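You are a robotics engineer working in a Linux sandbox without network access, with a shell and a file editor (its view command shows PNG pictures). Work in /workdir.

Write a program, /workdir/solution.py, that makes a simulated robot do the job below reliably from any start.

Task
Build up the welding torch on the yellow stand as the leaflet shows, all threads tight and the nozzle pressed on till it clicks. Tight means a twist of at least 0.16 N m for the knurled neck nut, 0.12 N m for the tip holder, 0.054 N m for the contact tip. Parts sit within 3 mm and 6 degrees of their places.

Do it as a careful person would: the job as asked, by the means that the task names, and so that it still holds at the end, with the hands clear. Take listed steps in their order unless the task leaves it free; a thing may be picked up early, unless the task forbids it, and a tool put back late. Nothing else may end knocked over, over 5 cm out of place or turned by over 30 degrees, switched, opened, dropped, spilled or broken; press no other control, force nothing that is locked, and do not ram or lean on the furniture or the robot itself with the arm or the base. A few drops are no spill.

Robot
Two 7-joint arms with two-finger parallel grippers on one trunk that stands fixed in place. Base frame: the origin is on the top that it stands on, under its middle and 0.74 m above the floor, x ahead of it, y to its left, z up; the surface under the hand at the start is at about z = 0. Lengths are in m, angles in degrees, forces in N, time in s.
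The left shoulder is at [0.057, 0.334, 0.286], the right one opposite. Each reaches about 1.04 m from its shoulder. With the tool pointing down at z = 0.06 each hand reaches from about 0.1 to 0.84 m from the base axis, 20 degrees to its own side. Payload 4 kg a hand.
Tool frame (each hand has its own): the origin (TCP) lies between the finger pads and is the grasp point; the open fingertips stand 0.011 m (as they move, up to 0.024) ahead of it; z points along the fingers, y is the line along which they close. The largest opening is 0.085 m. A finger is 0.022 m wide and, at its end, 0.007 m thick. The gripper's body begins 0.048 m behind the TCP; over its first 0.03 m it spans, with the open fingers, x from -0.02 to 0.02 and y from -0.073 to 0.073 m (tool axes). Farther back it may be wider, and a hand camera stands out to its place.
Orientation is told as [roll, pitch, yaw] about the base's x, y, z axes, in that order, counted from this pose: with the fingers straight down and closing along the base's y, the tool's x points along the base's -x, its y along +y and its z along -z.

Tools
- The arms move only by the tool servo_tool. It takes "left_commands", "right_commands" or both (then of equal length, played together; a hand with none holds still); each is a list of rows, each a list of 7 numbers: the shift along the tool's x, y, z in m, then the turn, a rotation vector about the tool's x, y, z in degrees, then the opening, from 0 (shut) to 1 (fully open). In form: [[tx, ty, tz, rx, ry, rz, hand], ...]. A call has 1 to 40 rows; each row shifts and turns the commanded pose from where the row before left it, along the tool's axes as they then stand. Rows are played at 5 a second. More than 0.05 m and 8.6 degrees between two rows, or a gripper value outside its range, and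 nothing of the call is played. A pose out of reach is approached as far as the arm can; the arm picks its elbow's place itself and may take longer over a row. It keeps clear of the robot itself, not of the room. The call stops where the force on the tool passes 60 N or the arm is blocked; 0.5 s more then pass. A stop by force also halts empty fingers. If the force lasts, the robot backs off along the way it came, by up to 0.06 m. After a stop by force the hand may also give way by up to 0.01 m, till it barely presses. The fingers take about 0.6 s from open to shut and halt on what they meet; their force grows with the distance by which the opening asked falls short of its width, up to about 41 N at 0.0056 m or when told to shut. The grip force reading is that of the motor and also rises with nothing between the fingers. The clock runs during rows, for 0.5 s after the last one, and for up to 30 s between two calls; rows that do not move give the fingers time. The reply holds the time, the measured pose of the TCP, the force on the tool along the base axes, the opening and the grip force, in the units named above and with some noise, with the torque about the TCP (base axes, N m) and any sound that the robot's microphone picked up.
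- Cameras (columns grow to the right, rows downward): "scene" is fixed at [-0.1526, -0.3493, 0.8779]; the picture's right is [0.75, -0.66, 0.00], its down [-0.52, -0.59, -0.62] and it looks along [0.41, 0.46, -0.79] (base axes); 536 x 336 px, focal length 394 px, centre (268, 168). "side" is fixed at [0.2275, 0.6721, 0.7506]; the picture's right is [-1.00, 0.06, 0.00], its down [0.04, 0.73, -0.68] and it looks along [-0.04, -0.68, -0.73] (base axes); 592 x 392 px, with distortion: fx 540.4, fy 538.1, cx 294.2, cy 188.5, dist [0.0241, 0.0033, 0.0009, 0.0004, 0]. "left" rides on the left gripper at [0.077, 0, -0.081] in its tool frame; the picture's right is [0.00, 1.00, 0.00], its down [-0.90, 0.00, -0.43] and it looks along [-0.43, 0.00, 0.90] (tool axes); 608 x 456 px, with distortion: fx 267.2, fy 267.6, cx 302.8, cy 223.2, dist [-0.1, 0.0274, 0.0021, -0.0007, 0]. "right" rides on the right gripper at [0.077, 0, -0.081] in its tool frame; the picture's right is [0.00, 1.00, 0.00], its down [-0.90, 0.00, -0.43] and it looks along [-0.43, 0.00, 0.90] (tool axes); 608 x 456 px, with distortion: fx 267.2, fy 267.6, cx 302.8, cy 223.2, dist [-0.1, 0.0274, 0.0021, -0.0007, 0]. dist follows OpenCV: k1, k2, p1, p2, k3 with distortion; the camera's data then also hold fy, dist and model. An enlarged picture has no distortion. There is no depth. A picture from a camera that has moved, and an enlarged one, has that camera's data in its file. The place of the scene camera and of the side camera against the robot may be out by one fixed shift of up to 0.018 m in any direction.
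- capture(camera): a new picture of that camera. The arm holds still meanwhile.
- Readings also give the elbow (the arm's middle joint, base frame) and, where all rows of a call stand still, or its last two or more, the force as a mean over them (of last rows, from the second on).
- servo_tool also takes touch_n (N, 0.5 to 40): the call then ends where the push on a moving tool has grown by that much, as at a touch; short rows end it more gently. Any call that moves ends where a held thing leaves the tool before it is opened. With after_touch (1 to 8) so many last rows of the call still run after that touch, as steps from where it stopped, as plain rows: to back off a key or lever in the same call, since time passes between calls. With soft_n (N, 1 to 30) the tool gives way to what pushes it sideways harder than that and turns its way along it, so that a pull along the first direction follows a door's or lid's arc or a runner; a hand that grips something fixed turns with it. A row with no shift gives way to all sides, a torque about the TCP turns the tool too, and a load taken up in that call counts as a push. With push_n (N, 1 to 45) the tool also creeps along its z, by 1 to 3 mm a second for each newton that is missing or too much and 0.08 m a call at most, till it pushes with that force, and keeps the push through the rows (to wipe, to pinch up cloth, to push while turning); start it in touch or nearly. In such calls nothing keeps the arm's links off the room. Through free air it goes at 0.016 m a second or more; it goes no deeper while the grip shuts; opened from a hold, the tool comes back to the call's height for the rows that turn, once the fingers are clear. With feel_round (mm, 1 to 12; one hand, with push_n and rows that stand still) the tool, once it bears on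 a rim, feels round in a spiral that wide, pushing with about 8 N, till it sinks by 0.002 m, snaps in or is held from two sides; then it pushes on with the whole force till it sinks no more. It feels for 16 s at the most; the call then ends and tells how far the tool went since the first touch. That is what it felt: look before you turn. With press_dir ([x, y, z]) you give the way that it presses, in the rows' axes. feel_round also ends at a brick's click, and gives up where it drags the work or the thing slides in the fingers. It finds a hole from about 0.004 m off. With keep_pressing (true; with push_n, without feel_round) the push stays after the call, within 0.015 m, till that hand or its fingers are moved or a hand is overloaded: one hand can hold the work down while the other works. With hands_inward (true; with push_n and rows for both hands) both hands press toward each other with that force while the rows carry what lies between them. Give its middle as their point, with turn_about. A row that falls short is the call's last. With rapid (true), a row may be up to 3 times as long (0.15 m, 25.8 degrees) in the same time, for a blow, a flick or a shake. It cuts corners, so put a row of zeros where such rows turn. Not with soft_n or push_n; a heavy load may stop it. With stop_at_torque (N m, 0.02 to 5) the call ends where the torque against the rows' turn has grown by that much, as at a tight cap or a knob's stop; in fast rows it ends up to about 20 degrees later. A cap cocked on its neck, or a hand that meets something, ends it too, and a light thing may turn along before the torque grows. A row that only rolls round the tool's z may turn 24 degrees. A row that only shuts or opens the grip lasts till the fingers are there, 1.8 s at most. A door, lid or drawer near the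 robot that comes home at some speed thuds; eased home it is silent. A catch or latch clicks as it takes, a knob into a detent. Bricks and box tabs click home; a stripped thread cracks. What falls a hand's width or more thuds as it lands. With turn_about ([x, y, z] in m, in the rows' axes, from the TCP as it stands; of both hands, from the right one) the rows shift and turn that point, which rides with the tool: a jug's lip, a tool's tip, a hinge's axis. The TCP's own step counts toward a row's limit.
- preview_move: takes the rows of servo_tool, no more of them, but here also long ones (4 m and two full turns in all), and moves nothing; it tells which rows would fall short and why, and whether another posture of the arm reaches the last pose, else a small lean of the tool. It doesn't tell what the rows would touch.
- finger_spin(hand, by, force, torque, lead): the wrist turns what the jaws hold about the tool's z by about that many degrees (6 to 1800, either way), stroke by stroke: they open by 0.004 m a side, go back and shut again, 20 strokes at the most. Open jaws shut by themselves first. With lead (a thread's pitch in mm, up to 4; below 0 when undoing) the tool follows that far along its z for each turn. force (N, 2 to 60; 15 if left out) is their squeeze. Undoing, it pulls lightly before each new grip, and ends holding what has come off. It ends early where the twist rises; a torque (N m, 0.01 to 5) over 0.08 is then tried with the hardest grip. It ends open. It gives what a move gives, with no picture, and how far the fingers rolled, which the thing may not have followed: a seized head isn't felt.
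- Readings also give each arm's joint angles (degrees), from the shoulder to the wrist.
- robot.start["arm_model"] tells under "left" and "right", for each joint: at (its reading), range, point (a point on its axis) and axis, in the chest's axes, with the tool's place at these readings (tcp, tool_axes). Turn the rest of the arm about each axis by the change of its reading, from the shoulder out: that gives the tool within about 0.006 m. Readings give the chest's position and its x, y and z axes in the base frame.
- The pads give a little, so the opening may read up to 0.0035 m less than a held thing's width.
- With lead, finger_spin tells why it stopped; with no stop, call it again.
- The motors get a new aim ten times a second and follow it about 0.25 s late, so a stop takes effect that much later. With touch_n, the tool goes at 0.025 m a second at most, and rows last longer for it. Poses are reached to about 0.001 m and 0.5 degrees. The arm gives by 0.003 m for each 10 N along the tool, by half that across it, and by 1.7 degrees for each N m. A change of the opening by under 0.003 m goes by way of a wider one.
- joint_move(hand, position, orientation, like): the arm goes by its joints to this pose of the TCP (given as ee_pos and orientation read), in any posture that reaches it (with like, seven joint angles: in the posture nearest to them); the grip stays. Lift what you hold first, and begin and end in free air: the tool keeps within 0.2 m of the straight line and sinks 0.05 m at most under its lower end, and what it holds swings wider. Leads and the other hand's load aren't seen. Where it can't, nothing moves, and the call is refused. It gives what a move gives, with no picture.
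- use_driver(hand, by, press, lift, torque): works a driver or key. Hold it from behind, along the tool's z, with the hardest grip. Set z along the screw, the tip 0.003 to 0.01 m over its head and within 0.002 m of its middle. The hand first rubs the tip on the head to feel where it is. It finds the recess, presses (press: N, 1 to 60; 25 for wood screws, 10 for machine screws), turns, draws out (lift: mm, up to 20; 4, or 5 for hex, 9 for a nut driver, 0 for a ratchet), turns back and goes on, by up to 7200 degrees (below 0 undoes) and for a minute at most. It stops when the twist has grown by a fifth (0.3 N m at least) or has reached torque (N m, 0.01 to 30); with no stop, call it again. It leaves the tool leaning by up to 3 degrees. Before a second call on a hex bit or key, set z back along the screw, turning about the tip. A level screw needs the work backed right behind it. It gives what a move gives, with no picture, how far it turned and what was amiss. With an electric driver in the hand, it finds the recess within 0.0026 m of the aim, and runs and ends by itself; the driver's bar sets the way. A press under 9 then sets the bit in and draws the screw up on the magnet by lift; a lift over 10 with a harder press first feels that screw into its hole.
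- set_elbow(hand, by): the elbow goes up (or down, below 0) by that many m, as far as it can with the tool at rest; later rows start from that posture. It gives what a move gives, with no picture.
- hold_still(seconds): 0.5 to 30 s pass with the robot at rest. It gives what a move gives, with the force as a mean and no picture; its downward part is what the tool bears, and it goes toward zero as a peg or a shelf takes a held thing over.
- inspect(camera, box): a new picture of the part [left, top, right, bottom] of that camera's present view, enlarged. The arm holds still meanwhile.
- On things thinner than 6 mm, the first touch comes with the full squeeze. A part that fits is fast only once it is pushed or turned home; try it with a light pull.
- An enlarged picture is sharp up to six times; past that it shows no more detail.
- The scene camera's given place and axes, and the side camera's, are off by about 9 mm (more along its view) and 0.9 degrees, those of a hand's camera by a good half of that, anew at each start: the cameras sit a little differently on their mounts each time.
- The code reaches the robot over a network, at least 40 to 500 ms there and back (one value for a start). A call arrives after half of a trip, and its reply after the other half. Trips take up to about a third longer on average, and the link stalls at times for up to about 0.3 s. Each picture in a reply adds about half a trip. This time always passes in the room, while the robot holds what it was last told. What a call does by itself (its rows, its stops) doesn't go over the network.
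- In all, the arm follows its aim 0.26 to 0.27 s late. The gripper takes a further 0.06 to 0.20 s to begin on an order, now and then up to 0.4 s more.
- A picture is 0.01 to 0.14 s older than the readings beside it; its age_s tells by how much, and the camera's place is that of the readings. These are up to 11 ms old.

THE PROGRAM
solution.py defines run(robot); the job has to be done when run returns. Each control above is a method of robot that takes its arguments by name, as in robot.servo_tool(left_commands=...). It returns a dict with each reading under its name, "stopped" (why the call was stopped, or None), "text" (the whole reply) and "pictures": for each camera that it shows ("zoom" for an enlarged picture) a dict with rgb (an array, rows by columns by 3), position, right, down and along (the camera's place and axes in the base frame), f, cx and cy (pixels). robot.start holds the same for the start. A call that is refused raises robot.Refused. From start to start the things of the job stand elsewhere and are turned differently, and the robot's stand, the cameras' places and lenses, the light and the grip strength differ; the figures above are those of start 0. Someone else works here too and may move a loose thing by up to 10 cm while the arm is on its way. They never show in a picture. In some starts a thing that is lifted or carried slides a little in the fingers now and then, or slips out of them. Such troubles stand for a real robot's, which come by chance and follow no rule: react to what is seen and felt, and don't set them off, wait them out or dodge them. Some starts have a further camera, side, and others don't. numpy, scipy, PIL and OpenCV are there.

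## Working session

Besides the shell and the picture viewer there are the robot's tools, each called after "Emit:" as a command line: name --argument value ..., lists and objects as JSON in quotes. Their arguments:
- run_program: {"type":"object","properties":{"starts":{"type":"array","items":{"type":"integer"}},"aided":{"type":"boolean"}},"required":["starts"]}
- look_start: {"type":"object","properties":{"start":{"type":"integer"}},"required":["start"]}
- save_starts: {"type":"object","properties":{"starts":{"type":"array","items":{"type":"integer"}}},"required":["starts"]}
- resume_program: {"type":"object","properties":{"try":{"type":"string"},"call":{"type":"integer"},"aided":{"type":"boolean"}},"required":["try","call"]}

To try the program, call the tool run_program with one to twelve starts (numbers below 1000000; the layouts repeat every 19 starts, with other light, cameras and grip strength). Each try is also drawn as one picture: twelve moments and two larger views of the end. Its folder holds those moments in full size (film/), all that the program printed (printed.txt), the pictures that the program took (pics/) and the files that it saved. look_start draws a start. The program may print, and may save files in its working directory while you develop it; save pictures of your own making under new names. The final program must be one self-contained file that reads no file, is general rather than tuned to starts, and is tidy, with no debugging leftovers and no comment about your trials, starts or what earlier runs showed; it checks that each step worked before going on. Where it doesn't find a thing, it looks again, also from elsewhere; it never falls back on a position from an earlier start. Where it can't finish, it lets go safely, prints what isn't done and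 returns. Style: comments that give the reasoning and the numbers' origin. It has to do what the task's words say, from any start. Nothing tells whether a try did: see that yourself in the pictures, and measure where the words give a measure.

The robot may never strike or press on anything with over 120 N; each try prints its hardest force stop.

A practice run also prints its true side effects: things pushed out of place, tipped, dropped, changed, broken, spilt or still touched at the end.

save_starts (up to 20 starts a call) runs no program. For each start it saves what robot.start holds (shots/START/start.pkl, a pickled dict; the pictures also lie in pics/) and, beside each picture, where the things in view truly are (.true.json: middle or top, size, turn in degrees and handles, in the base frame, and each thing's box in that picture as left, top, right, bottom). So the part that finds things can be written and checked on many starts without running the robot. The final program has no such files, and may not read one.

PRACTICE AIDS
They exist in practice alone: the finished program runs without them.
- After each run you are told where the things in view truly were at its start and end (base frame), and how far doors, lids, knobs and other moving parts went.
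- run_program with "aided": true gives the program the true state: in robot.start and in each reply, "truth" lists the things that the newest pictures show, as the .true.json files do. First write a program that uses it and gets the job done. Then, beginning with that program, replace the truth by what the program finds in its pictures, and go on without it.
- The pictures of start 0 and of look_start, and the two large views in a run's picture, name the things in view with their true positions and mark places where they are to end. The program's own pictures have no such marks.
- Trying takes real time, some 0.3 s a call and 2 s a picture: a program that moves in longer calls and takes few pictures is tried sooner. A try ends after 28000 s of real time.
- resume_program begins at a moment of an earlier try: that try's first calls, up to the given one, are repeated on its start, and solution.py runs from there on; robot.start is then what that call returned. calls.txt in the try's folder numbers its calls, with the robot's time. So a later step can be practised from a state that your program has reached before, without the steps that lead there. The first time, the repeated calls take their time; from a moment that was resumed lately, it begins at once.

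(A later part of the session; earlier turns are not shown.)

Emit:
run_program --starts '[127,128,129,130,131,132,133,134,135,136,137,138]' --aided true

```text
start 127: the program ran to its end; ended at 935 s after 354 calls; force stops 0; side effects: none; picture: runs/035_start127/film.png
truly, at the start (base frame, m): torch neck middle [0.722, -0.057, 0.065], turned 11.0 degrees; insulator middle [0.259, -0.119, 0.007], turned -32.0 degrees; gas diffuser middle [0.293, -0.004, 0.007], turned -17.0 degrees; knurled neck nut middle [0.172, -0.165, 0.01], turned -135.0 degrees; tip holder middle [0.539, -0.27, 0.014], turned 104.0 degrees; contact tip middle [0.825, -0.078, 0.016], turned -102.0 degrees; gas nozzle middle [0.211, -0.25, 0.034], turned -21.0 degrees; leaflet middle [0.531, 0.191, 0.133], turned 10.0 degrees; nylon block middle [0.693, -0.062, 0.012], turned 11.0 degrees
truly, at the end (base frame, m): torch neck middle [0.44, -0.11, 0.138], turned -1.0 degrees; insulator middle [0.44, -0.11, 0.179], turned 71.0 degrees; gas diffuser middle [0.44, -0.11, 0.205], turned -149.0 degrees; knurled neck nut middle [0.44, -0.11, 0.098], turned 162.0 degrees; tip holder middle [0.44, -0.11, 0.2], turned 11.0 degrees; contact tip middle [0.44, -0.11, 0.224], turned -48.0 degrees; gas nozzle middle [0.44, -0.109, 0.209], turned -154.0 degrees; leaflet middle [0.531, 0.191, 0.133], turned 10.0 degrees
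The knurled neck nut has borne a twist of 0.22 N m.
The tip holder has borne a twist of 0.16 N m.
The contact tip has borne a twist of 0.10 N m.
The gas nozzle: it did not click.
The torch is built up.
real 1176 cpu 103 sim 934.5 calls 355

start 128: the program ran to its end; ended at 1040 s after 335 calls; force stops 0; side effects: none; picture: runs/035_start128/film.png
truly, at the start (base frame, m): torch neck middle [0.885, -0.152, 0.065], turned 22.0 degrees; insulator middle [0.399, -0.139, 0.007], turned -7.0 degrees; gas diffuser middle [0.573, -0.015, 0.007], turned 72.0 degrees; knurled neck nut middle [0.736, -0.087, 0.01], turned -160.0 degrees; tip holder middle [0.44, -0.064, 0.014], turned -161.0 degrees; contact tip middle [0.864, -0.201, 0.016], turned 38.0 degrees; gas nozzle middle [0.267, -0.173, 0.034], turned 93.0 degrees; leaflet middle [0.532, 0.238, 0.133], turned 5.0 degrees
truly, at the end (base frame, m): torch neck middle [0.54, -0.11, 0.138], turned -2.0 degrees; insulator middle [0.54, -0.11, 0.179], turned -111.0 degrees; gas diffuser middle [0.54, -0.11, 0.205], turned 81.0 degrees; knurled neck nut middle [0.54, -0.11, 0.098], turned -166.0 degrees; tip holder middle [0.54, -0.11, 0.2], turned 163.0 degrees; contact tip middle [0.54, -0.11, 0.224], turned 60.0 degrees; gas nozzle middle [0.54, -0.109, 0.208], turned 166.0 degrees; leaflet middle [0.532, 0.238, 0.133], turned 5.0 degrees
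The knurled neck nut has borne a twist of 0.22 N m.
The tip holder has borne a twist of 0.19 N m.
The contact tip has borne a twist of 0.09 N m.
The torch is built up.
real 1215 cpu 71 sim 1039.6 calls 336

start 129: the program ran to its end; ended at 953 s after 361 calls; force stops 0; side effects: none; picture: runs/035_start129/film.png
truly, at the start (base frame, m): torch neck middle [0.315, -0.315, 0.065], turned -71.0 degrees; insulator middle [0.211, 0.27, 0.007], turned 123.0 degrees; gas diffuser middle [0.154, 0.138, 0.007], turned 79.0 degrees; knurled neck nut middle [0.228, 0.117, 0.01], turned 38.0 degrees; tip holder middle [0.213, 0.055, 0.014], turned 68.0 degrees; contact tip middle [0.114, -0.167, 0.016], turned -55.0 degrees; gas nozzle middle [0.239, 0.335, 0.034], turned 14.0 degrees; leaflet middle [0.523, -0.013, 0.133], turned -78.0 degrees; nylon block middle [0.305, -0.287, 0.012], turned -71.0 degrees
truly, at the end (base frame, m): torch neck middle [0.19, -0.04, 0.138], turned -92.0 degrees; insulator middle [0.189, -0.04, 0.179], turned 149.0 degrees; gas diffuser middle [0.19, -0.04, 0.205], turned 35.0 degrees; knurled neck nut middle [0.19, -0.04, 0.098], turned 25.0 degrees; tip holder middle [0.19, -0.04, 0.2], turned 42.0 degrees; contact tip middle [0.19, -0.04, 0.224], turned -1.0 degrees; gas nozzle middle [0.19, -0.04, 0.208], turned -21.0 degrees
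The knurled neck nut has borne a twist of 0.21 N m.
The tip holder has borne a twist of 0.17 N m.
The contact tip has borne a twist of 0.07 N m.
The torch is built up.
real 1259 cpu 84 sim 953.1 calls 362

start 130: the program ran to its end; ended at 939 s after 357 calls; force stops 0; side effects: none; picture: runs/035_start130/film.png
truly, at the start (base frame, m): torch neck middle [0.291, -0.529, 0.065], turned -106.0 degrees; insulator middle [0.086, 0.1, 0.007], turned 55.0 degrees; gas diffuser middle [0.254, 0.162, 0.007], turned 42.0 degrees; knurled neck nut middle [0.316, 0.138, 0.01], turned 145.0 degrees; tip holder middle [0.271, -0.296, 0.014], turned -58.0 degrees; contact tip middle [0.2, -0.345, 0.016], turned 160.0 degrees; gas nozzle middle [0.281, -0.031, 0.034], turned -81.0 degrees; leaflet middle [0.5, -0.126, 0.133], turned -100.0 degrees; nylon block middle [0.3, -0.5, 0.012], turned -106.0 degrees
truly, at the end (base frame, m): torch neck middle [0.24, -0.14, 0.138], turned -92.0 degrees; insulator middle [0.24, -0.14, 0.179], turned 6.0 degrees; gas diffuser middle [0.24, -0.14, 0.205], turned -17.0 degrees; knurled neck nut middle [0.24, -0.14, 0.098], turned -169.0 degrees; tip holder middle [0.24, -0.14, 0.2], turned -65.0 degrees; contact tip middle [0.24, -0.14, 0.224], turned -149.0 degrees; gas nozzle middle [0.24, -0.14, 0.208], turned -173.0 degrees
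The knurled neck nut has borne a twist of 0.20 N m.
The tip holder has borne a twist of 0.16 N m.
The contact tip has borne a twist of 0.07 N m.
The torch is built up.
real 1185 cpu 77 sim 939.4 calls 358

start 131: the program ran to its end; ended at 960 s after 370 calls; force stops 0; side effects: none; picture: runs/035_start131/film.png
truly, at the start (base frame, m): torch neck middle [0.334, 0.268, 0.065], turned 153.0 degrees; insulator middle [0.553, 0.203, 0.007], turned -50.0 degrees; gas diffuser middle [0.665, 0.313, 0.007], turned -169.0 degrees; knurled neck nut middle [0.824, 0.159, 0.01], turned -19.0 degrees; tip holder middle [0.4, 0.105, 0.014], turned 132.0 degrees; contact tip middle [0.417, 0.043, 0.016], turned -86.0 degrees; gas nozzle middle [0.7, 0.066, 0.034], turned 85.0 degrees; leaflet middle [0.663, -0.145, 0.133], turned 177.0 degrees; nylon block middle [0.361, 0.255, 0.012], turned 153.0 degrees
truly, at the end (base frame, m): torch neck middle [0.56, 0.11, 0.138], turned 178.0 degrees; insulator middle [0.56, 0.11, 0.179], turned -80.0 degrees; gas diffuser middle [0.56, 0.11, 0.205], turned -177.0 degrees; knurled neck nut middle [0.56, 0.11, 0.098], turned -175.0 degrees; tip holder middle [0.56, 0.11, 0.2], turned 116.0 degrees; contact tip middle [0.56, 0.11, 0.224], turned -76.0 degrees; gas nozzle middle [0.56, 0.11, 0.208], turned -76.0 degrees
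The knurled neck nut: it slipped out of the fingers.
The knurled neck nut has borne a twist of 0.20 N m.
The tip holder has borne a twist of 0.18 N m.
The contact tip has borne a twist of 0.09 N m.
The torch is built up.
real 1203 cpu 90 sim 960.4 calls 371

start 132: the program ran to its end; ended at 841 s after 324 calls; force stops 0; side effects: none; picture: runs/035_start132/film.png
truly, at the start (base frame, m): torch neck middle [0.885, -0.194, 0.065], turned 6.0 degrees; insulator middle [0.308, -0.204, 0.007], turned -165.0 degrees; gas diffuser middle [0.105, -0.097, 0.007], turned 23.0 degrees; knurled neck nut middle [0.67, -0.009, 0.01], turned 75.0 degrees; tip holder middle [0.63, -0.085, 0.014], turned -78.0 degrees; contact tip middle [0.918, -0.027, 0.016], turned 124.0 degrees; gas nozzle middle [0.339, -0.111, 0.034], turned -90.0 degrees; leaflet middle [0.65, 0.163, 0.133], turned 9.0 degrees
truly, at the end (base frame, m): torch neck middle [0.54, -0.11, 0.138], turned -2.0 degrees; insulator middle [0.54, -0.11, 0.179], turned 74.0 degrees; gas diffuser middle [0.54, -0.11, 0.205], turned 122.0 degrees; knurled neck nut middle [0.54, -0.11, 0.098], turned 37.0 degrees; tip holder middle [0.54, -0.11, 0.2], turned -49.0 degrees; contact tip middle [0.54, -0.11, 0.224], turned 61.0 degrees; gas nozzle middle [0.54, -0.11, 0.208], turned 117.0 degrees
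The knurled neck nut has borne a twist of 0.24 N m.
The tip holder has borne a twist of 0.16 N m.
The contact tip has borne a twist of 0.11 N m.
The gas nozzle: it did not click.
The torch is built up.
real 1080 cpu 67 sim 841.3 calls 325

start 133: the program ran to its end; ended at 1053 s after 361 calls; force stops 0; side effects: none; picture: runs/035_start133/film.png
truly, at the start (base frame, m): torch neck middle [0.256, -0.318, 0.065], turned -115.0 degrees; insulator middle [0.236, 0.143, 0.007], turned -139.0 degrees; gas diffuser middle [0.259, 0.243, 0.007], turned 4.0 degrees; knurled neck nut middle [0.28, -0.098, 0.01], turned 39.0 degrees; tip holder middle [0.207, -0.145, 0.014], turned -62.0 degrees; contact tip middle [0.191, -0.076, 0.026], turned 65.0 degrees; gas nozzle middle [0.206, 0.286, 0.034], turned -100.0 degrees; leaflet middle [0.537, 0.029, 0.133], turned -108.0 degrees; nylon block middle [0.269, -0.291, 0.012], turned -115.0 degrees
truly, at the end (base frame, m): torch neck middle [0.19, -0.04, 0.138], turned -92.0 degrees; insulator middle [0.19, -0.04, 0.179], turned 129.0 degrees; gas diffuser middle [0.19, -0.04, 0.205], turned -84.0 degrees; knurled neck nut middle [0.19, -0.04, 0.098], turned 49.0 degrees; tip holder middle [0.19, -0.04, 0.2], turned -94.0 degrees; contact tip middle [0.19, -0.04, 0.224], turned 71.0 degrees; gas nozzle middle [0.19, -0.04, 0.208], turned -159.0 degrees
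The knurled neck nut has borne a twist of 0.23 N m.
The tip holder has borne a twist of 0.17 N m.
The contact tip: no hand can get at it.
The contact tip has borne a twist of 0.07 N m.
The torch is built up.
real 1693 cpu 519 sim 1053.0 calls 362

start 134: the program ran to its end; ended at 894 s after 316 calls; force stops 0; side effects: none; picture: runs/035_start134/film.png
truly, at the start (base frame, m): torch neck middle [0.268, -0.299, 0.065], turned -56.0 degrees; insulator middle [0.351, 0.323, 0.007], turned 93.0 degrees; gas diffuser middle [0.099, -0.149, 0.007], turned -76.0 degrees; knurled neck nut middle [0.279, 0.191, 0.01], turned 56.0 degrees; tip holder middle [0.423, -0.36, 0.014], turned -38.0 degrees; contact tip middle [0.18, -0.51, 0.016], turned -113.0 degrees; gas nozzle middle [0.246, -0.015, 0.034], turned -68.0 degrees; leaflet middle [0.523, 0.02, 0.133], turned -71.0 degrees; nylon block middle [0.251, -0.274, 0.012], turned -56.0 degrees
truly, at the end (base frame, m): torch neck middle [0.24, -0.09, 0.138], turned -92.0 degrees; insulator middle [0.24, -0.09, 0.179], turned 124.0 degrees; gas diffuser middle [0.24, -0.09, 0.205], turned 93.0 degrees; knurled neck nut middle [0.24, -0.09, 0.098], turned 176.0 degrees; tip holder middle [0.24, -0.09, 0.2], turned 26.0 degrees; contact tip middle [0.24, -0.09, 0.224], turned 31.0 degrees; gas nozzle middle [0.241, -0.09, 0.208], turned -116.0 degrees
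The knurled neck nut has borne a twist of 0.21 N m.
The tip holder has borne a twist of 0.16 N m.
The contact tip has borne a twist of 0.07 N m.
The torch is built up.
real 1108 cpu 67 sim 893.4 calls 317

start 135: the program ran to its end; ended at 890 s after 350 calls; force stops 0; side effects: none; picture: runs/035_start135/film.png
truly, at the start (base frame, m): torch neck middle [0.689, -0.104, 0.065], turned 7.0 degrees; insulator middle [0.282, -0.137, 0.007], turned -116.0 degrees; gas diffuser middle [0.224, -0.041, 0.007], turned 152.0 degrees; knurled neck nut middle [0.202, -0.266, 0.01], turned -85.0 degrees; tip holder middle [0.612, 0.046, 0.014], turned 160.0 degrees; contact tip middle [0.445, -0.145, 0.026], turned -161.0 degrees; gas nozzle middle [0.287, -0.074, 0.034], turned -143.0 degrees; leaflet middle [0.506, 0.246, 0.133], turned -11.0 degrees; nylon block middle [0.659, -0.108, 0.012], turned 7.0 degrees
truly, at the end (base frame, m): torch neck middle [0.44, -0.11, 0.138], turned -2.0 degrees; insulator middle [0.44, -0.11, 0.179], turned -47.0 degrees; gas diffuser middle [0.44, -0.11, 0.205], turned -178.0 degrees; knurled neck nut middle [0.44, -0.11, 0.098], turned -48.0 degrees; tip holder middle [0.44, -0.11, 0.2], turned 116.0 degrees; contact tip middle [0.44, -0.11, 0.224], turned -153.0 degrees; gas nozzle middle [0.441, -0.11, 0.208], turned -96.0 degrees; leaflet middle [0.506, 0.246, 0.133], turned -11.0 degrees
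The knurled neck nut has borne a twist of 0.20 N m.
The tip holder has borne a twist of 0.17 N m.
The contact tip has borne a twist of 0.09 N m.
The torch is built up.
real 1134 cpu 82 sim 889.8 calls 351

start 136: the program ran to its end; ended at 1004 s after 349 calls; force stops 0; side effects: none; picture: runs/035_start136/film.png
truly, at the start (base frame, m): torch neck middle [0.299, -0.461, 0.065], turned -68.0 degrees; insulator middle [0.289, 0.156, 0.007], turned 153.0 degrees; gas diffuser middle [0.049, 0.178, 0.007], turned 74.0 degrees; knurled neck nut middle [0.066, -0.173, 0.01], turned -143.0 degrees; tip holder middle [0.279, 0.016, 0.014], turned -80.0 degrees; contact tip middle [0.255, -0.542, 0.016], turned 131.0 degrees; gas nozzle middle [0.357, -0.044, 0.034], turned 57.0 degrees; leaflet middle [0.544, -0.239, 0.133], turned -106.0 degrees; nylon block middle [0.287, -0.433, 0.012], turned -68.0 degrees
truly, at the end (base frame, m): torch neck middle [0.19, -0.14, 0.138], turned 88.0 degrees; insulator middle [0.19, -0.14, 0.179], turned -63.0 degrees; gas diffuser middle [0.19, -0.139, 0.205], turned 65.0 degrees; knurled neck nut middle [0.19, -0.14, 0.098], turned 150.0 degrees; tip holder middle [0.19, -0.14, 0.2], turned -110.0 degrees; contact tip middle [0.19, -0.14, 0.224], turned 176.0 degrees; gas nozzle middle [0.19, -0.14, 0.209], turned 162.0 degrees
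The knurled neck nut has borne a twist of 0.22 N m.
The tip holder has borne a twist of 0.18 N m.
The contact tip has borne a twist of 0.07 N m.
The gas nozzle: it did not click.
The torch is built up.
real 1192 cpu 66 sim 1003.8 calls 350

start 137: the program ran to its end; ended at 903 s after 332 calls; force stops 0; side effects: none; picture: runs/035_start137/film.png
truly, at the start (base frame, m): torch neck middle [0.247, -0.458, 0.065], turned -75.0 degrees; insulator middle [0.165, 0.314, 0.007], turned -51.0 degrees; gas diffuser middle [0.145, -0.214, 0.007], turned 69.0 degrees; knurled neck nut middle [0.079, -0.145, 0.01], turned 103.0 degrees; tip holder middle [0.267, -0.318, 0.014], turned 162.0 degrees; contact tip middle [0.319, -0.131, 0.016], turned 171.0 degrees; gas nozzle middle [0.218, -0.062, 0.034], turned 146.0 degrees; leaflet middle [0.463, -0.206, 0.133], turned -87.0 degrees; nylon block middle [0.239, -0.429, 0.012], turned -75.0 degrees
truly, at the end (base frame, m): torch neck middle [0.24, -0.14, 0.138], turned -92.0 degrees; insulator middle [0.24, -0.14, 0.179], turned -71.0 degrees; gas diffuser middle [0.24, -0.14, 0.205], turned 36.0 degrees; knurled neck nut middle [0.24, -0.14, 0.098], turned 37.0 degrees; tip holder middle [0.24, -0.14, 0.2], turned 162.0 degrees; contact tip middle [0.24, -0.14, 0.224], turned 79.0 degrees; gas nozzle middle [0.24, -0.14, 0.208], turned 24.0 degrees
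The knurled neck nut has borne a twist of 0.21 N m.
The tip holder has borne a twist of 0.17 N m.
The contact tip has borne a twist of 0.07 N m.
The torch is built up.
real 1104 cpu 75 sim 903.2 calls 333

start 138: the program ran to its end; ended at 875 s after 302 calls; force stops 0; side effects: none; picture: runs/035_start138/film.png
truly, at the start (base frame, m): torch neck middle [0.703, -0.017, 0.065], turned 10.0 degrees; insulator middle [0.103, -0.19, 0.007], turned -106.0 degrees; gas diffuser middle [0.335, -0.239, 0.007], turned 18.0 degrees; knurled neck nut middle [0.257, -0.147, 0.01], turned -156.0 degrees; tip holder middle [0.672, -0.186, 0.014], turned -135.0 degrees; contact tip middle [0.736, -0.191, 0.016], turned -109.0 degrees; gas nozzle middle [0.432, -0.014, 0.034], turned -65.0 degrees; leaflet middle [0.496, 0.222, 0.133], turned -1.0 degrees; nylon block middle [0.674, -0.022, 0.012], turned 10.0 degrees
truly, at the end (base frame, m): torch neck middle [0.44, -0.11, 0.138], turned -2.0 degrees; insulator middle [0.44, -0.11, 0.179], turned -64.0 degrees; gas diffuser middle [0.441, -0.11, 0.205], turned 111.0 degrees; knurled neck nut middle [0.44, -0.11, 0.098], turned -90.0 degrees; tip holder middle [0.44, -0.11, 0.2], turned 161.0 degrees; contact tip middle [0.44, -0.11, 0.224], turned 17.0 degrees; gas nozzle middle [0.44, -0.11, 0.208], turned -76.0 degrees; leaflet middle [0.496, 0.222, 0.133], turned -1.0 degrees
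The knurled neck nut has borne a twist of 0.20 N m.
The tip holder has borne a twist of 0.16 N m.
The contact tip has borne a twist of 0.10 N m.
The torch is built up.
real 1071 cpu 67 sim 874.7 calls 303
```

```bash
cd /workdir/runs; grep -n -v "^   #" 035_start133/log.txt | tail -45 | cut -c1-220
```

```text
49: #144 t356 reco insulator ri OK s0.63 sh1.00 c0.89 alt0.39 [0.236  0.1426 0.007 ] tilt0.0 err [ 0.  -0.4  0. ] T0 0.2s
51: #152 t372 held insulator ri+sc OK s0.60 sh0.79 c0.48 alt0.00 [ 0.1901 -0.041   0.2296] tilt0.2 err [-0.9 -0.   0.6] T0 1.0s
53: #161 t387 meas insulator ri+sc OK s0.67 sh0.97 c0.75 alt0.00 [ 0.1894 -0.0396  0.179 ] tilt0.6 err [-0.6  0.4 -0. ] T0 1.1s
54:The insulator is on.
55:PLAN tip holder left lean 0 [ 0.2062 -0.1453  0.0406] q [-73.  44.  95.   0.  41.   4.] open 0.022 way 1.00 place 0
56: #167 t413 reco tip le OK s0.64 sh1.00 c0.64 alt0.52 [ 0.1909 -0.0739  0.0256] tilt0.0 err [-0.1  2.1 -0.4] T0 1.1s
57: #168 t413 reco holder le OK s0.67 sh1.00 c0.85 alt0.35 [ 0.207  -0.1447  0.014 ] tilt0.0 err [-0.   0.3  0. ] T0 0.3s
58: #175 t427 held holder le+si OK s0.54 sh0.81 c0.61 alt0.00 [ 0.1905 -0.0406  0.2389] tilt0.2 err [-0.5  0.4 -0.1] T1 1.1s
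61: #185 t442 meas holder le+si OK s0.71 sh1.00 c0.75 alt0.00 [ 0.1896 -0.0398  0.2045] tilt0.8 err [-0.4  0.2 -0.5] T0 0.8s
62:STROKES left lean 0 z 0.2175 arc 240
64:The tip holder has borne a twist of 0.17 N m.
65: #230 t583 meas holder le+si OK s0.75 sh0.88 c0.76 alt0.00 [ 0.1901 -0.0403  0.1994] tilt1.2 err [ 0.1 -0.3 -0.6] T0 0.9s
66:The tip holder is on.
67:PLAN gas diffuser right lean 0 [0.2598 0.2437 0.0284] q [ 71.  56.  69.   0.  55. -77.] open 0.029 way 1.00 place 0
68: #236 t608 reco nozzle ri OK s0.57 sh1.00 c0.50 alt0.35 [0.2054 0.2865 0.0335] tilt0.0 err [-0.6  0.5 -0.5] T0 0.2s
69: #237 t608 reco diffuser ri OK s0.73 sh1.00 c0.43 alt0.37 [0.2592 0.2421 0.007 ] tilt0.0 err [ 0.2 -0.9  0. ] T0 0.2s
70: #244 t622 held diffuser ri+sc OK s0.73 sh0.93 c0.14 alt0.00 [ 0.1892 -0.0386  0.2489] tilt0.4 err [-0.8  0.4  0.9] T0 0.9s
72: #252 t635 meas diffuser ri+sc OK s0.80 sh1.00 c0.42 alt0.00 [ 0.1901 -0.0401  0.2049] tilt0.4 err [ 0.1 -0.1 -0.1] T0 0.8s
73:The gas diffuser is on.
74:PLAN contact tip NONE
75: #254 t671 reco tip ri OK s0.75 sh1.00 c0.27 alt0.37 [ 0.1915 -0.0754  0.0256] tilt0.0 err [ 0.5  0.6 -0.4] T0 0.2s
76:PLAN contact tip left lean -20 [ 0.1908 -0.0906  0.0495] q [-77.  49.  86.   6.  65.  13.] open 0.020 way 1.00 place 0
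77: #260 t697 reco tip le OK s0.66 sh1.00 c0.59 alt0.43 [ 0.1914 -0.0748  0.0256] tilt0.0 err [ 0.4  1.2 -0.4] T0 1.1s
78:PLAN contact tip NONE
79:The contact tip: no hand can get at it.
80: #263 t730 meas diffuser le+si OK s0.70 sh0.94 c0.53 alt0.00 [ 0.1905 -0.0399  0.2045] tilt0.2 err [ 0.5  0.1 -0.5] T0 0.6s
81:PLAN contact tip NONE
82: #265 t763 reco tip le OK s0.64 sh1.00 c0.45 alt0.58 [ 0.1913 -0.0757  0.0256] tilt0.0 err [ 0.3  0.3 -0.4] T0 1.0s
83:PLAN contact tip left lean -20 [ 0.1914 -0.0909  0.0495] q [-76.  49.  85.   5.  65.  11.] open 0.015 way 1.00 place 0
84: #267 t790 reco tip le OK s0.64 sh1.00 c0.59 alt0.43 [ 0.1911 -0.0748  0.0256] tilt0.0 err [ 0.1  1.2 -0.4] T0 1.1s
85: #274 t804 held tip le+si OK s0.50 sh0.90 c0.53 alt0.00 [ 0.1918 -0.0411  0.2646] tilt0.2 err [ 0.8 -0.1  0.6] T1 1.1s
88: #284 t818 meas tip le+si OK s0.72 sh0.91 c0.87 alt0.00 [ 0.1902 -0.0404  0.2279] tilt1.9 err [ 0.2 -0.4 -0.1] T0 0.7s
89:STROKES right lean 0 z 0.2446 arc 270
91:The contact tip has borne a twist of 0.07 N m.
92: #331 t978 meas tip ri+si OK s0.74 sh0.95 c0.83 alt0.00 [ 0.1904 -0.0396  0.2236] tilt0.3 err [ 0.4  0.4 -0.4] T0 0.7s
93:The contact tip is on.
94:PLAN gas nozzle right lean 10 [0.2059 0.2856 0.0296] q [ 73.  55.  73.  10.  46. -52.] open 0.036 way 1.00 place 0
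95: #333 t992 reco nozzle ri OK s0.68 sh1.00 c0.79 alt0.34 [0.2057 0.2859 0.0335] tilt0.0 err [-0.3 -0.1 -0.5] T0 0.2s
96: #340 t1008 held nozzle ri+si OK s0.59 sh1.00 c0.60 alt0.00 [ 0.189  -0.0394  0.332 ] tilt0.2 err [-1.  -0.4  1. ] T0 1.6s
97: #343 t1012 held nozzle ri+si OK s0.50 sh0.99 c0.61 alt0.00 [ 0.19   -0.0389  0.3292] tilt0.2 err [-1.   0.1 -0.8] T0 1.5s
99: #352 t1032 meas nozzle ri+sc OK s0.87 sh1.00 c0.64 alt0.00 [ 0.1897 -0.0401  0.2134] tilt0.4 err [-0.3 -0.1  0.4] T0 0.8s
101: #359 t1045 meas nozzle ri+sc OK s0.86 sh1.00 c0.72 alt0.00 [ 0.1899 -0.0401  0.2086] tilt0.1 err [-0.1 -0.1  0.6] T0 0.7s
102:The gas nozzle is on.
103:The torch is built up.
104:real 1693 cpu 519 sim 1053.0 calls 362
```

```bash
cd /workdir/dev; cat src/70_plan*
```

```text
# ---------------------------------------------------------------- planning

# The gaps that fingers, links, wrist, camera, forearm, upper arm and load (as it is, and after a
# slide) need, and those that leave no doubt. They grow with how loosely each place is known.
NEEDED = np.array([1.2, 4, 5, 5, 15, 15, 0, -12]) * MM
WANTED = np.array([4.5, 20, 20, 20, 50, 50, 5, 0]) * MM
ON_THE_WAY = 0.02   # added for brisk moves, which cut corners
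GAPE = 0.01         # how much wider than a part the fingers open


def cheapest(trials):
    """The least cost and its trial's result. A trial is a generator that yields its costs.

    Only the trial that is cheapest so far, or nearly, is carried on, so most are hardly begun.
    """
    heap = [(0, number, trial) for number, trial in enumerate(trials)]
    while heap:
        cost, number, trial = heapq.heappop(heap)
        try:
            cost += next(trial)
            while heap and cost < heap[0][0] * 1.2:
                cost += next(trial)
        except StopIteration as end:
            return cost, end.value
        if cost < np.inf:
            heapq.heappush(heap, (cost, number, trial))
    return np.inf, None


@cache
def grips(part, band, overhang=False, by_foot=False):
    """The ways to hold the part across its y axis, as costs and tool poses in its frame.

    With overhang, the pad may reach past the band's lower end. By the foot, all is upside down.
    """
    tip, palm, found = fingertips(band.width), Shape([PALM], spacing=6), []
    pad = np.array([(x, 0, z) for x in (-0.011, 0.011) for z in (tip - 0.038, tip)])
    axis = np.outer(np.arange(band.low, band.high, 0.25 * MM), UP)
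    flip = Pose(UP * (band.low + band.high)).turned("y", 180) if by_foot else Pose()
    levels = (-15, -7) * overhang + (0, 2, 5, 9, 13, 22, 32, 48)
    for lean, above, beyond in itertools.product(range(-130, 131, 10), levels, (3.5, 7, 11, 14, 17)):
        # The pad ends so many mm above the band's lower end, and so many beyond the part's axis.
        R = FINGERS_DOWN @ turn("y", lean)
        ahead, corners = 1 if lean <= 0 else -1, pad @ R.T
        grip = Pose([ahead * (beyond * MM - (ahead * corners[:, 0]).max()), 0,
                     band.low + above * MM - corners[:, 2].min()], R)
        # The pad has to bear on a good length of the part even if the hand is 2 mm off.
        lines = grip.inv()(axis + np.array([[[-2 * MM, 0, 0]], [[2 * MM, 0, 0]]]))
        borne = np.all((lines > pad[0]) & (lines < pad[-1]) | [False, True, False], axis=2)
        length = borne.sum(axis=1).min() * 0.25 * MM
        gap = min(Solid(shape, flip @ grip).gap(Solid(part.shape), 0.02)
                  for shape in (palm, CAMERA_SHAPE))
        if length > 2.9 * MM and gap > 0.008:
            off_centre = abs(lines[borne][:, 0].mean()) / 0.011
            found.append((0.3 + (lean / 30) ** 2 + np.log(min(band.high - band.low, 0.04) / length)
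                          + 0.5 * off_centre + max(0.01 * above, -0.2 * above), flip @ grip))
    return found


class Room:
    """The room that one arm has while the other waits aside; one thing may be left out."""

    def __init__(self, arm, bench, but=None):
        other = next(each for each in bench.arms if each is not arm)
        waiting = limbs(other.shoulder, *forward(other.shoulder, other.aside), other.opening)
        self.arm, self.obstacles = arm, bench.solids(but) + waiting + [bench.wall()]
        self.lows = np.array([solid.low for solid in self.obstacles])
        self.highs = np.array([solid.high for solid in self.obstacles])
        self.own_base = np.array([solid is ARM_BASES[arm.name] for solid in self.obstacles])
        # Till some part is found, the hand keeps above the tallest: the neck in its block.
        self.floor = 0 if any(part.pose for part in bench.parts) else 0.125
        self.now = inverse(arm.shoulder, arm.tool)

    def posture(self, tool):
        posture = inverse(self.arm.shoulder, tool)
        if posture is not None and np.all((posture > LOWEST) & (posture < HIGHEST)):
            return posture
        return None

    def strain(self, posture, opening, load=None, spare=0):
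        """0 for an easy posture, about 1 for each limit that it comes near, infinite past one."""
        if posture is None:
            return np.inf
        slack = np.minimum(posture - LOWEST, HIGHEST - posture)
        cost = np.sum(np.clip(1 - slack / 12, 0, 1) ** 2)
        elbow, tool = forward(self.arm.shoulder, posture)
        solids = limbs(self.arm.shoulder, elbow, tool, opening)
        if load:
            drops = (0, slide(load)) if spare >= ON_THE_WAY else (0,)
            solids += [Solid(load.shape, (tool @ load.pose).moved(-UP * drop)) for drop in drops]
        for solid, needed, wanted in zip(solids, NEEDED + spare, WANTED + spare):
            gap = min(wanted, solid.pose(solid.shape.corners)[:, 2].min() - self.floor)
            near = np.all((self.lows < solid.high + gap) & (self.highs > solid.low - gap), axis=1)
            if solid.shape is UPPER_ARM_SHAPE:
                near &= ~self.own_base
            for index in np.flatnonzero(near):
                gap = solid.gap(self.obstacles[index], gap) if gap >= needed else gap
            if gap < needed:
                return np.inf
            cost += ((wanted - gap) / (wanted - needed)) ** 2
        return cost

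    def visit(self, tool, opening, lift, way=UP):
        """A trial of coming to that pose in a straight line, from lift away."""
        posture = self.posture(tool)
        yield np.inf if posture is None else 0.05 + norm(posture - self.now) / 600
        yield self.strain(posture, opening)
        heights = np.arange(lift, 0, -0.012)
        for height in heights:
            yield self.strain(self.posture(tool.moved(way * height)), opening) / len(heights)
        return tool

    def stations(self, a, b, pace=1):
        """Postures from a to b, a row apart."""
        start, end = (forward(self.arm.shoulder, posture)[1] for posture in (a, b))
        count = int(max(norm(end.p - start.p) / (0.8 * BRISK), norm(b - a) / 7) / pace)
        return np.linspace(a, b, count + 2)[1:]

    def is_free(self, a, b, spare):
        return all(self.strain(posture, self.arm.opening, self.arm.load, spare) < np.inf
                   for posture in self.stations(a, b))

    def headroom(self):
        """How far straight up the tool best goes from where it is; 0.1 m is worth one near limit."""
        arm, costs = self.arm, {}
        for height in np.arange(0, 0.3 - arm.tool.p[2], 0.02):
            posture = self.posture(arm.tool.moved(UP * height))
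            if posture is None and height:
                break
            costs[height] = min(self.strain(posture, arm.opening, arm.load), 99) - 10 * height
        return min(costs, key=costs.get, default=0)

    def ladder(self, tool):
        """Ever freer postures over that pose: up as far as it goes, then drawn in."""
        arm, rungs = self.arm, [inverse(self.arm.shoulder, tool)]
        while len(rungs) < 9 and self.posture(tool := tool.moved(UP * 0.04)) is not None:
            # Only where the way straight up is barred does it slant, toward the most room.
            if not self.is_free(rungs[-1], self.posture(tool), 0):
                tool = min((tool.moved(shift) for shift in ring(0.025, 0, 8)),
                           key=lambda each: self.strain(self.posture(each), arm.opening, arm.load))
                if self.posture(tool) is None or not self.is_free(rungs[-1], self.posture(tool), 0):
                    break
            rungs.append(self.posture(tool))
        drawn_in = np.r_[rungs[-1][0], DRAWN_IN, rungs[-1][5]]
        while True:
            # All joints go at once or, where that is barred, the first one that is free to.
            step = unit(drawn_in - rungs[-1]) * min(25, norm(drawn_in - rungs[-1]))
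            for some in (step, *np.diag(step)):
                if norm(some) > 2 and self.is_free(rungs[-1], rungs[-1] + some, ON_THE_WAY / 4):
                    rungs.append(rungs[-1] + some)
                    break
            else:
                return rungs

    def route(self, tool):
        """The poses on the way to that one: up one ladder, across by the joints, down another."""
        up, down = self.ladder(self.arm.tool), self.ladder(tool)
        for spare, pace in ((ON_THE_WAY, 1), (ON_THE_WAY / 3, 0.5), (0, 0.3)):
            starts, ends = ([k for k, rung in enumerate(rungs) if self.is_free(rung, rung, spare)]
                            for rungs in (up, down))
            for i, j in sorted(itertools.product(starts, ends), key=sum):
                if self.is_free(up[i], down[j], spare):
                    # Each corner is named twice, for a pause that keeps it from being cut.
                    corners = up[:i + 1] + [up[i], down[j]] + down[j::-1]
                    legs = [self.stations(a, b, pace) for a, b in itertools.pairwise(corners)]
                    return [forward(self.arm.shoulder, posture)[1] for posture in np.vstack(legs)]
        raise Trouble(f"there is no free way for the {self.arm.name} arm")

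    def viewpoint(self, point, distance, slant, bearing, spread):
        """A pose whose camera looks at the point, from about that slant and bearing; or None."""
        def trial(turned, slanted):
            yield 0.1 + abs(turned) / (2 * spread) + abs(slanted) / 60
            lean = slope(SIGHT.axis) - slant - slanted
            R = turn("z", bearing + turned) @ FINGERS_DOWN @ turn("y", lean)
            tool = Pose(point - R @ SIGHT(UP * distance), R)
            yield self.strain(self.posture(tool), self.arm.opening, spare=ON_THE_WAY)
            yield 3 - 3 * unscreened(point + ring(0.01, 0, 8), tool(SIGHT.p), screens).mean()
            return tool

        screens = [solid for solid in self.obstacles if solid.distance(point) > 0]
        options = itertools.product(range(-spread, spread + 1, 15), range(-30, 31, 10))
        return cheapest(itertools.starmap(trial, options))[1]


def clearance(part):
    """How far over its place on the ground a part, or the hand that comes for it, is clear."""
    return part.shape.high[2] + 0.025


class Manner(NamedTuple):
    """A way to come for a part."""

    step: float             # between the rolls that are tried
    gape: float
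    skews: tuple = (0,)     # of the fingers against the part; closing, they set it straight
    endwise: bool = False   # whether the hand comes along its own axis, to get under something
    by_foot: bool = False   # whether it takes the part by its foot, only to lay it elsewhere


class Pick(NamedTuple):
    """Where a hand takes a part, and the way by which it comes and leaves."""

    arm: Arm
    tool: Pose
    opening: float
    way: np.ndarray


def manners(part):
    """The ways to come for the part as it now rests, for ever tighter spots."""
    yield Manner(15, GAPE)
    yield Manner(5, GAPE / 2)
    if part.pose.is_lying:
        yield Manner(7.5, GAPE / 2, by_foot=True)
    # What sits in its slot or on the torch can only go straight up.
    if part.pose.is_lying or not (part.plug or part.pose.p[2] > 0.08):
        yield Manner(7.5, GAPE / 2, endwise=True)
    if part.pose.is_lying:
        yield Manner(7.5, GAPE / 2, endwise=True, by_foot=True)
    if not part.plug:   # the neck is too long to be swung round
        yield Manner(7.5, GAPE / 2, skews=(-12, 12, -24, 24, -36, 36))


def plan_pick(rooms, part, places, shunned):
    """The pick that takes the part to the first possible of the places, and that place; or None."""
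    @cache
    def putting(room, place, grip, roll):
        return cheapest(room.visit(pose.turned("z", roll) @ grip, part.band.width + GAPE, place.lift)
                        for pose in place.poses)[0]

    @cache
    def frame(roll, skew):
        waist = Pose(part.waist)
        return part.pose.turned("z", roll) @ waist.turned("x", skew) @ waist.inv()

    def reaching(room, tool, opening, endwise):
        # A grip within 30 degrees of one that went wrong costs extra.
        yield 0.01 + 3 * sum(np.sum(tool.R * R) > 2.73 for arm, R in shunned if arm is room.arm)
        if part.band is part.flats:   # so does one across a hexagon's corners
            yield abs(wrap(heading(tool.R[:, 1] @ part.pose.R), 60)) / 10
        way = -tool.axis if endwise else UP
        yield from room.visit(tool, opening, clearance(part), way)
        return Pick(room.arm, tool, opening, way)

    @cache
    def taking(room, grip, rolls, manner, skew):
        opening = part.band.width + manner.gape + 0.016 * math.radians(abs(skew))
        return cheapest(reaching(room, frame(roll, skew) @ grip, opening, manner.endwise)
                        for roll in rolls if frame(roll, skew).R[2] @ grip.axis < 0.01)

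    def trial(room, place, cost, grip, rolls, manner, skew):
        yield cost + abs(skew) / 3
        cost, pick = taking(room, grip, rolls, manner, skew)
        yield cost
        yield putting(room, place, grip, rolls[0] if place.keyed else 0)
        return pick, place

    level = heading(part.pose.R[2].round(3))   # so rolled, the fingers close level
    for manner, place in itertools.product(manners(part), places):
        if manner.by_foot and place.on_torch:
            continue
        part.by_foot = manner.by_foot or slope(part.pose.axis) > 135
        ways = grips(part, part.band, bool(part.band.width + MM > 2 * part.shape.high[0]), part.by_foot)
        rolls = tuple(level + np.arange(0, 360, manner.step))
        options = itertools.product(rooms, ways, zip(rolls) if place.keyed else [rolls], manner.skews)
        trials = (trial(room, place, *grip, some, manner, skew) for room, grip, some, skew in options)
        if choice := cheapest(trials)[1]:
            return choice
    return None


def plan_roll(rooms, part):
    """Arm and tool poses for shut fingers to roll a lying part toward more room; or None.

    It goes half as far as they do, and ends 9 mm from the middle of their 22 mm wide tips.
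    """
    def freedom(way):   # where all is equal, the way toward the robot
        point = waist + way * 0.009 + UP * 0.012
        return sum(min(solid.distance(point), 0.05) for solid in rooms[0].obstacles) - norm(point) / 100

    waist, across = part.pose(part.waist), unit(np.cross(part.pose.axis, UP))
    way = max(across, -across, key=freedom)

    def trial(room, stroke, tilt, flip, lean):
        yield 0.02 / stroke + tilt / 20 + (lean / 30) ** 2
        # The lowest edge of the fingertips runs along the way, tilted off what stands behind.
        track = turn("z", heading(way)) @ turn("y", tilt)
        R = turn("z", flip) @ turn("x", lean) @ FINGERS_DOWN
        edge = min((R @ (0, y, fingertips(0)) for y in (0, -0.007, 0.007)), key=lambda p: round(p[2], 4))
        over = np.array([0.009 - stroke / 2, 0, part.band.width / 2 + 2 * MM])
        start = Pose(waist + track @ (over - edge), track @ R)
        end = start.moved((way + track[:, 0]) * stroke / 2)
        for tool in (start, end):
            yield from room.visit(tool, 0, clearance(part))
        return room.arm, start, end

    strokes, tilts, leans = (0.018, 0.011, 0.005), (0, 10, 20, 30), range(-50, 51, 10)
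    options = itertools.product(rooms, strokes, tilts, (0, 180), leans)
    return cheapest(itertools.starmap(trial, options))[1]


def plan_shift(rooms, block, way):
    """Arm and tool pose to hold the block across, and to move it by that way; or None."""
    width, moved = 2 * block.shape.high[1], Solid(block.shape, block.pose.moved(way))

    def trial(room, along, flip, lean):
        yield 0.1 + (lean / 30) ** 2 + abs(along) / 0.04
        yield 0 if all(solid.gap(moved, 0.01) > 0.005 for solid in room.obstacles) else np.inf
        tips = block.pose @ Pose((along, 0, 0.01), turn("z", flip) @ FINGERS_DOWN @ turn("y", lean))
        tool = tips @ Pose(-UP * fingertips(width))
        for each in (tool, tool.moved(way)):
            yield from room.visit(each, width + GAPE, clearance(block))
        return room.arm, tool

    options = itertools.product(rooms, np.linspace(-0.04, 0.04, 5), (0, 180), range(-40, 41, 10))
    return cheapest(itertools.starmap(trial, options))[1]


def plan_strokes(rooms, part, lift):
    """The arm, the tool pose at which a stroke begins, and the arc that it can turn clockwise."""
    band = part.flats or part.band
    opening = band.width + GAPE
    stride = 4 if part.flats else 1   # strokes go in steps of 15 degrees, or from flat to flat

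    def trial(room, cost, grip):
        yield cost + 1
        tools = [part.pose.turned("z", 30 - 15 * step) @ grip for step in range(24)]
        postures = [room.posture(tool) for tool in tools] * 2
        strains = [room.strain(posture, opening) for posture in postures[:24]] * 2

        def stroke(first, steps):
            span = slice(first, first + steps + 1)
            yield 20 / steps - 0.9 + max(strains[span])
            # Where a joint has to turn much faster than the tool, the elbow swings aside.
            yield np.inf if np.abs(np.diff(postures[span], axis=0)).max() > 24 else 0
            yield from (0 if each < np.inf else each for each in room.visit(tools[first], opening, lift))
            return room.arm, tools[first], 15 * steps

        cost, choice = cheapest(itertools.starmap(stroke, itertools.product(
            range(0, 24, stride), range(8 if part.flats else 3, 21, stride))))
        yield cost
        return choice

    return cheapest(trial(room, *grip) for room in rooms for grip in grips(part, band))[1]
```

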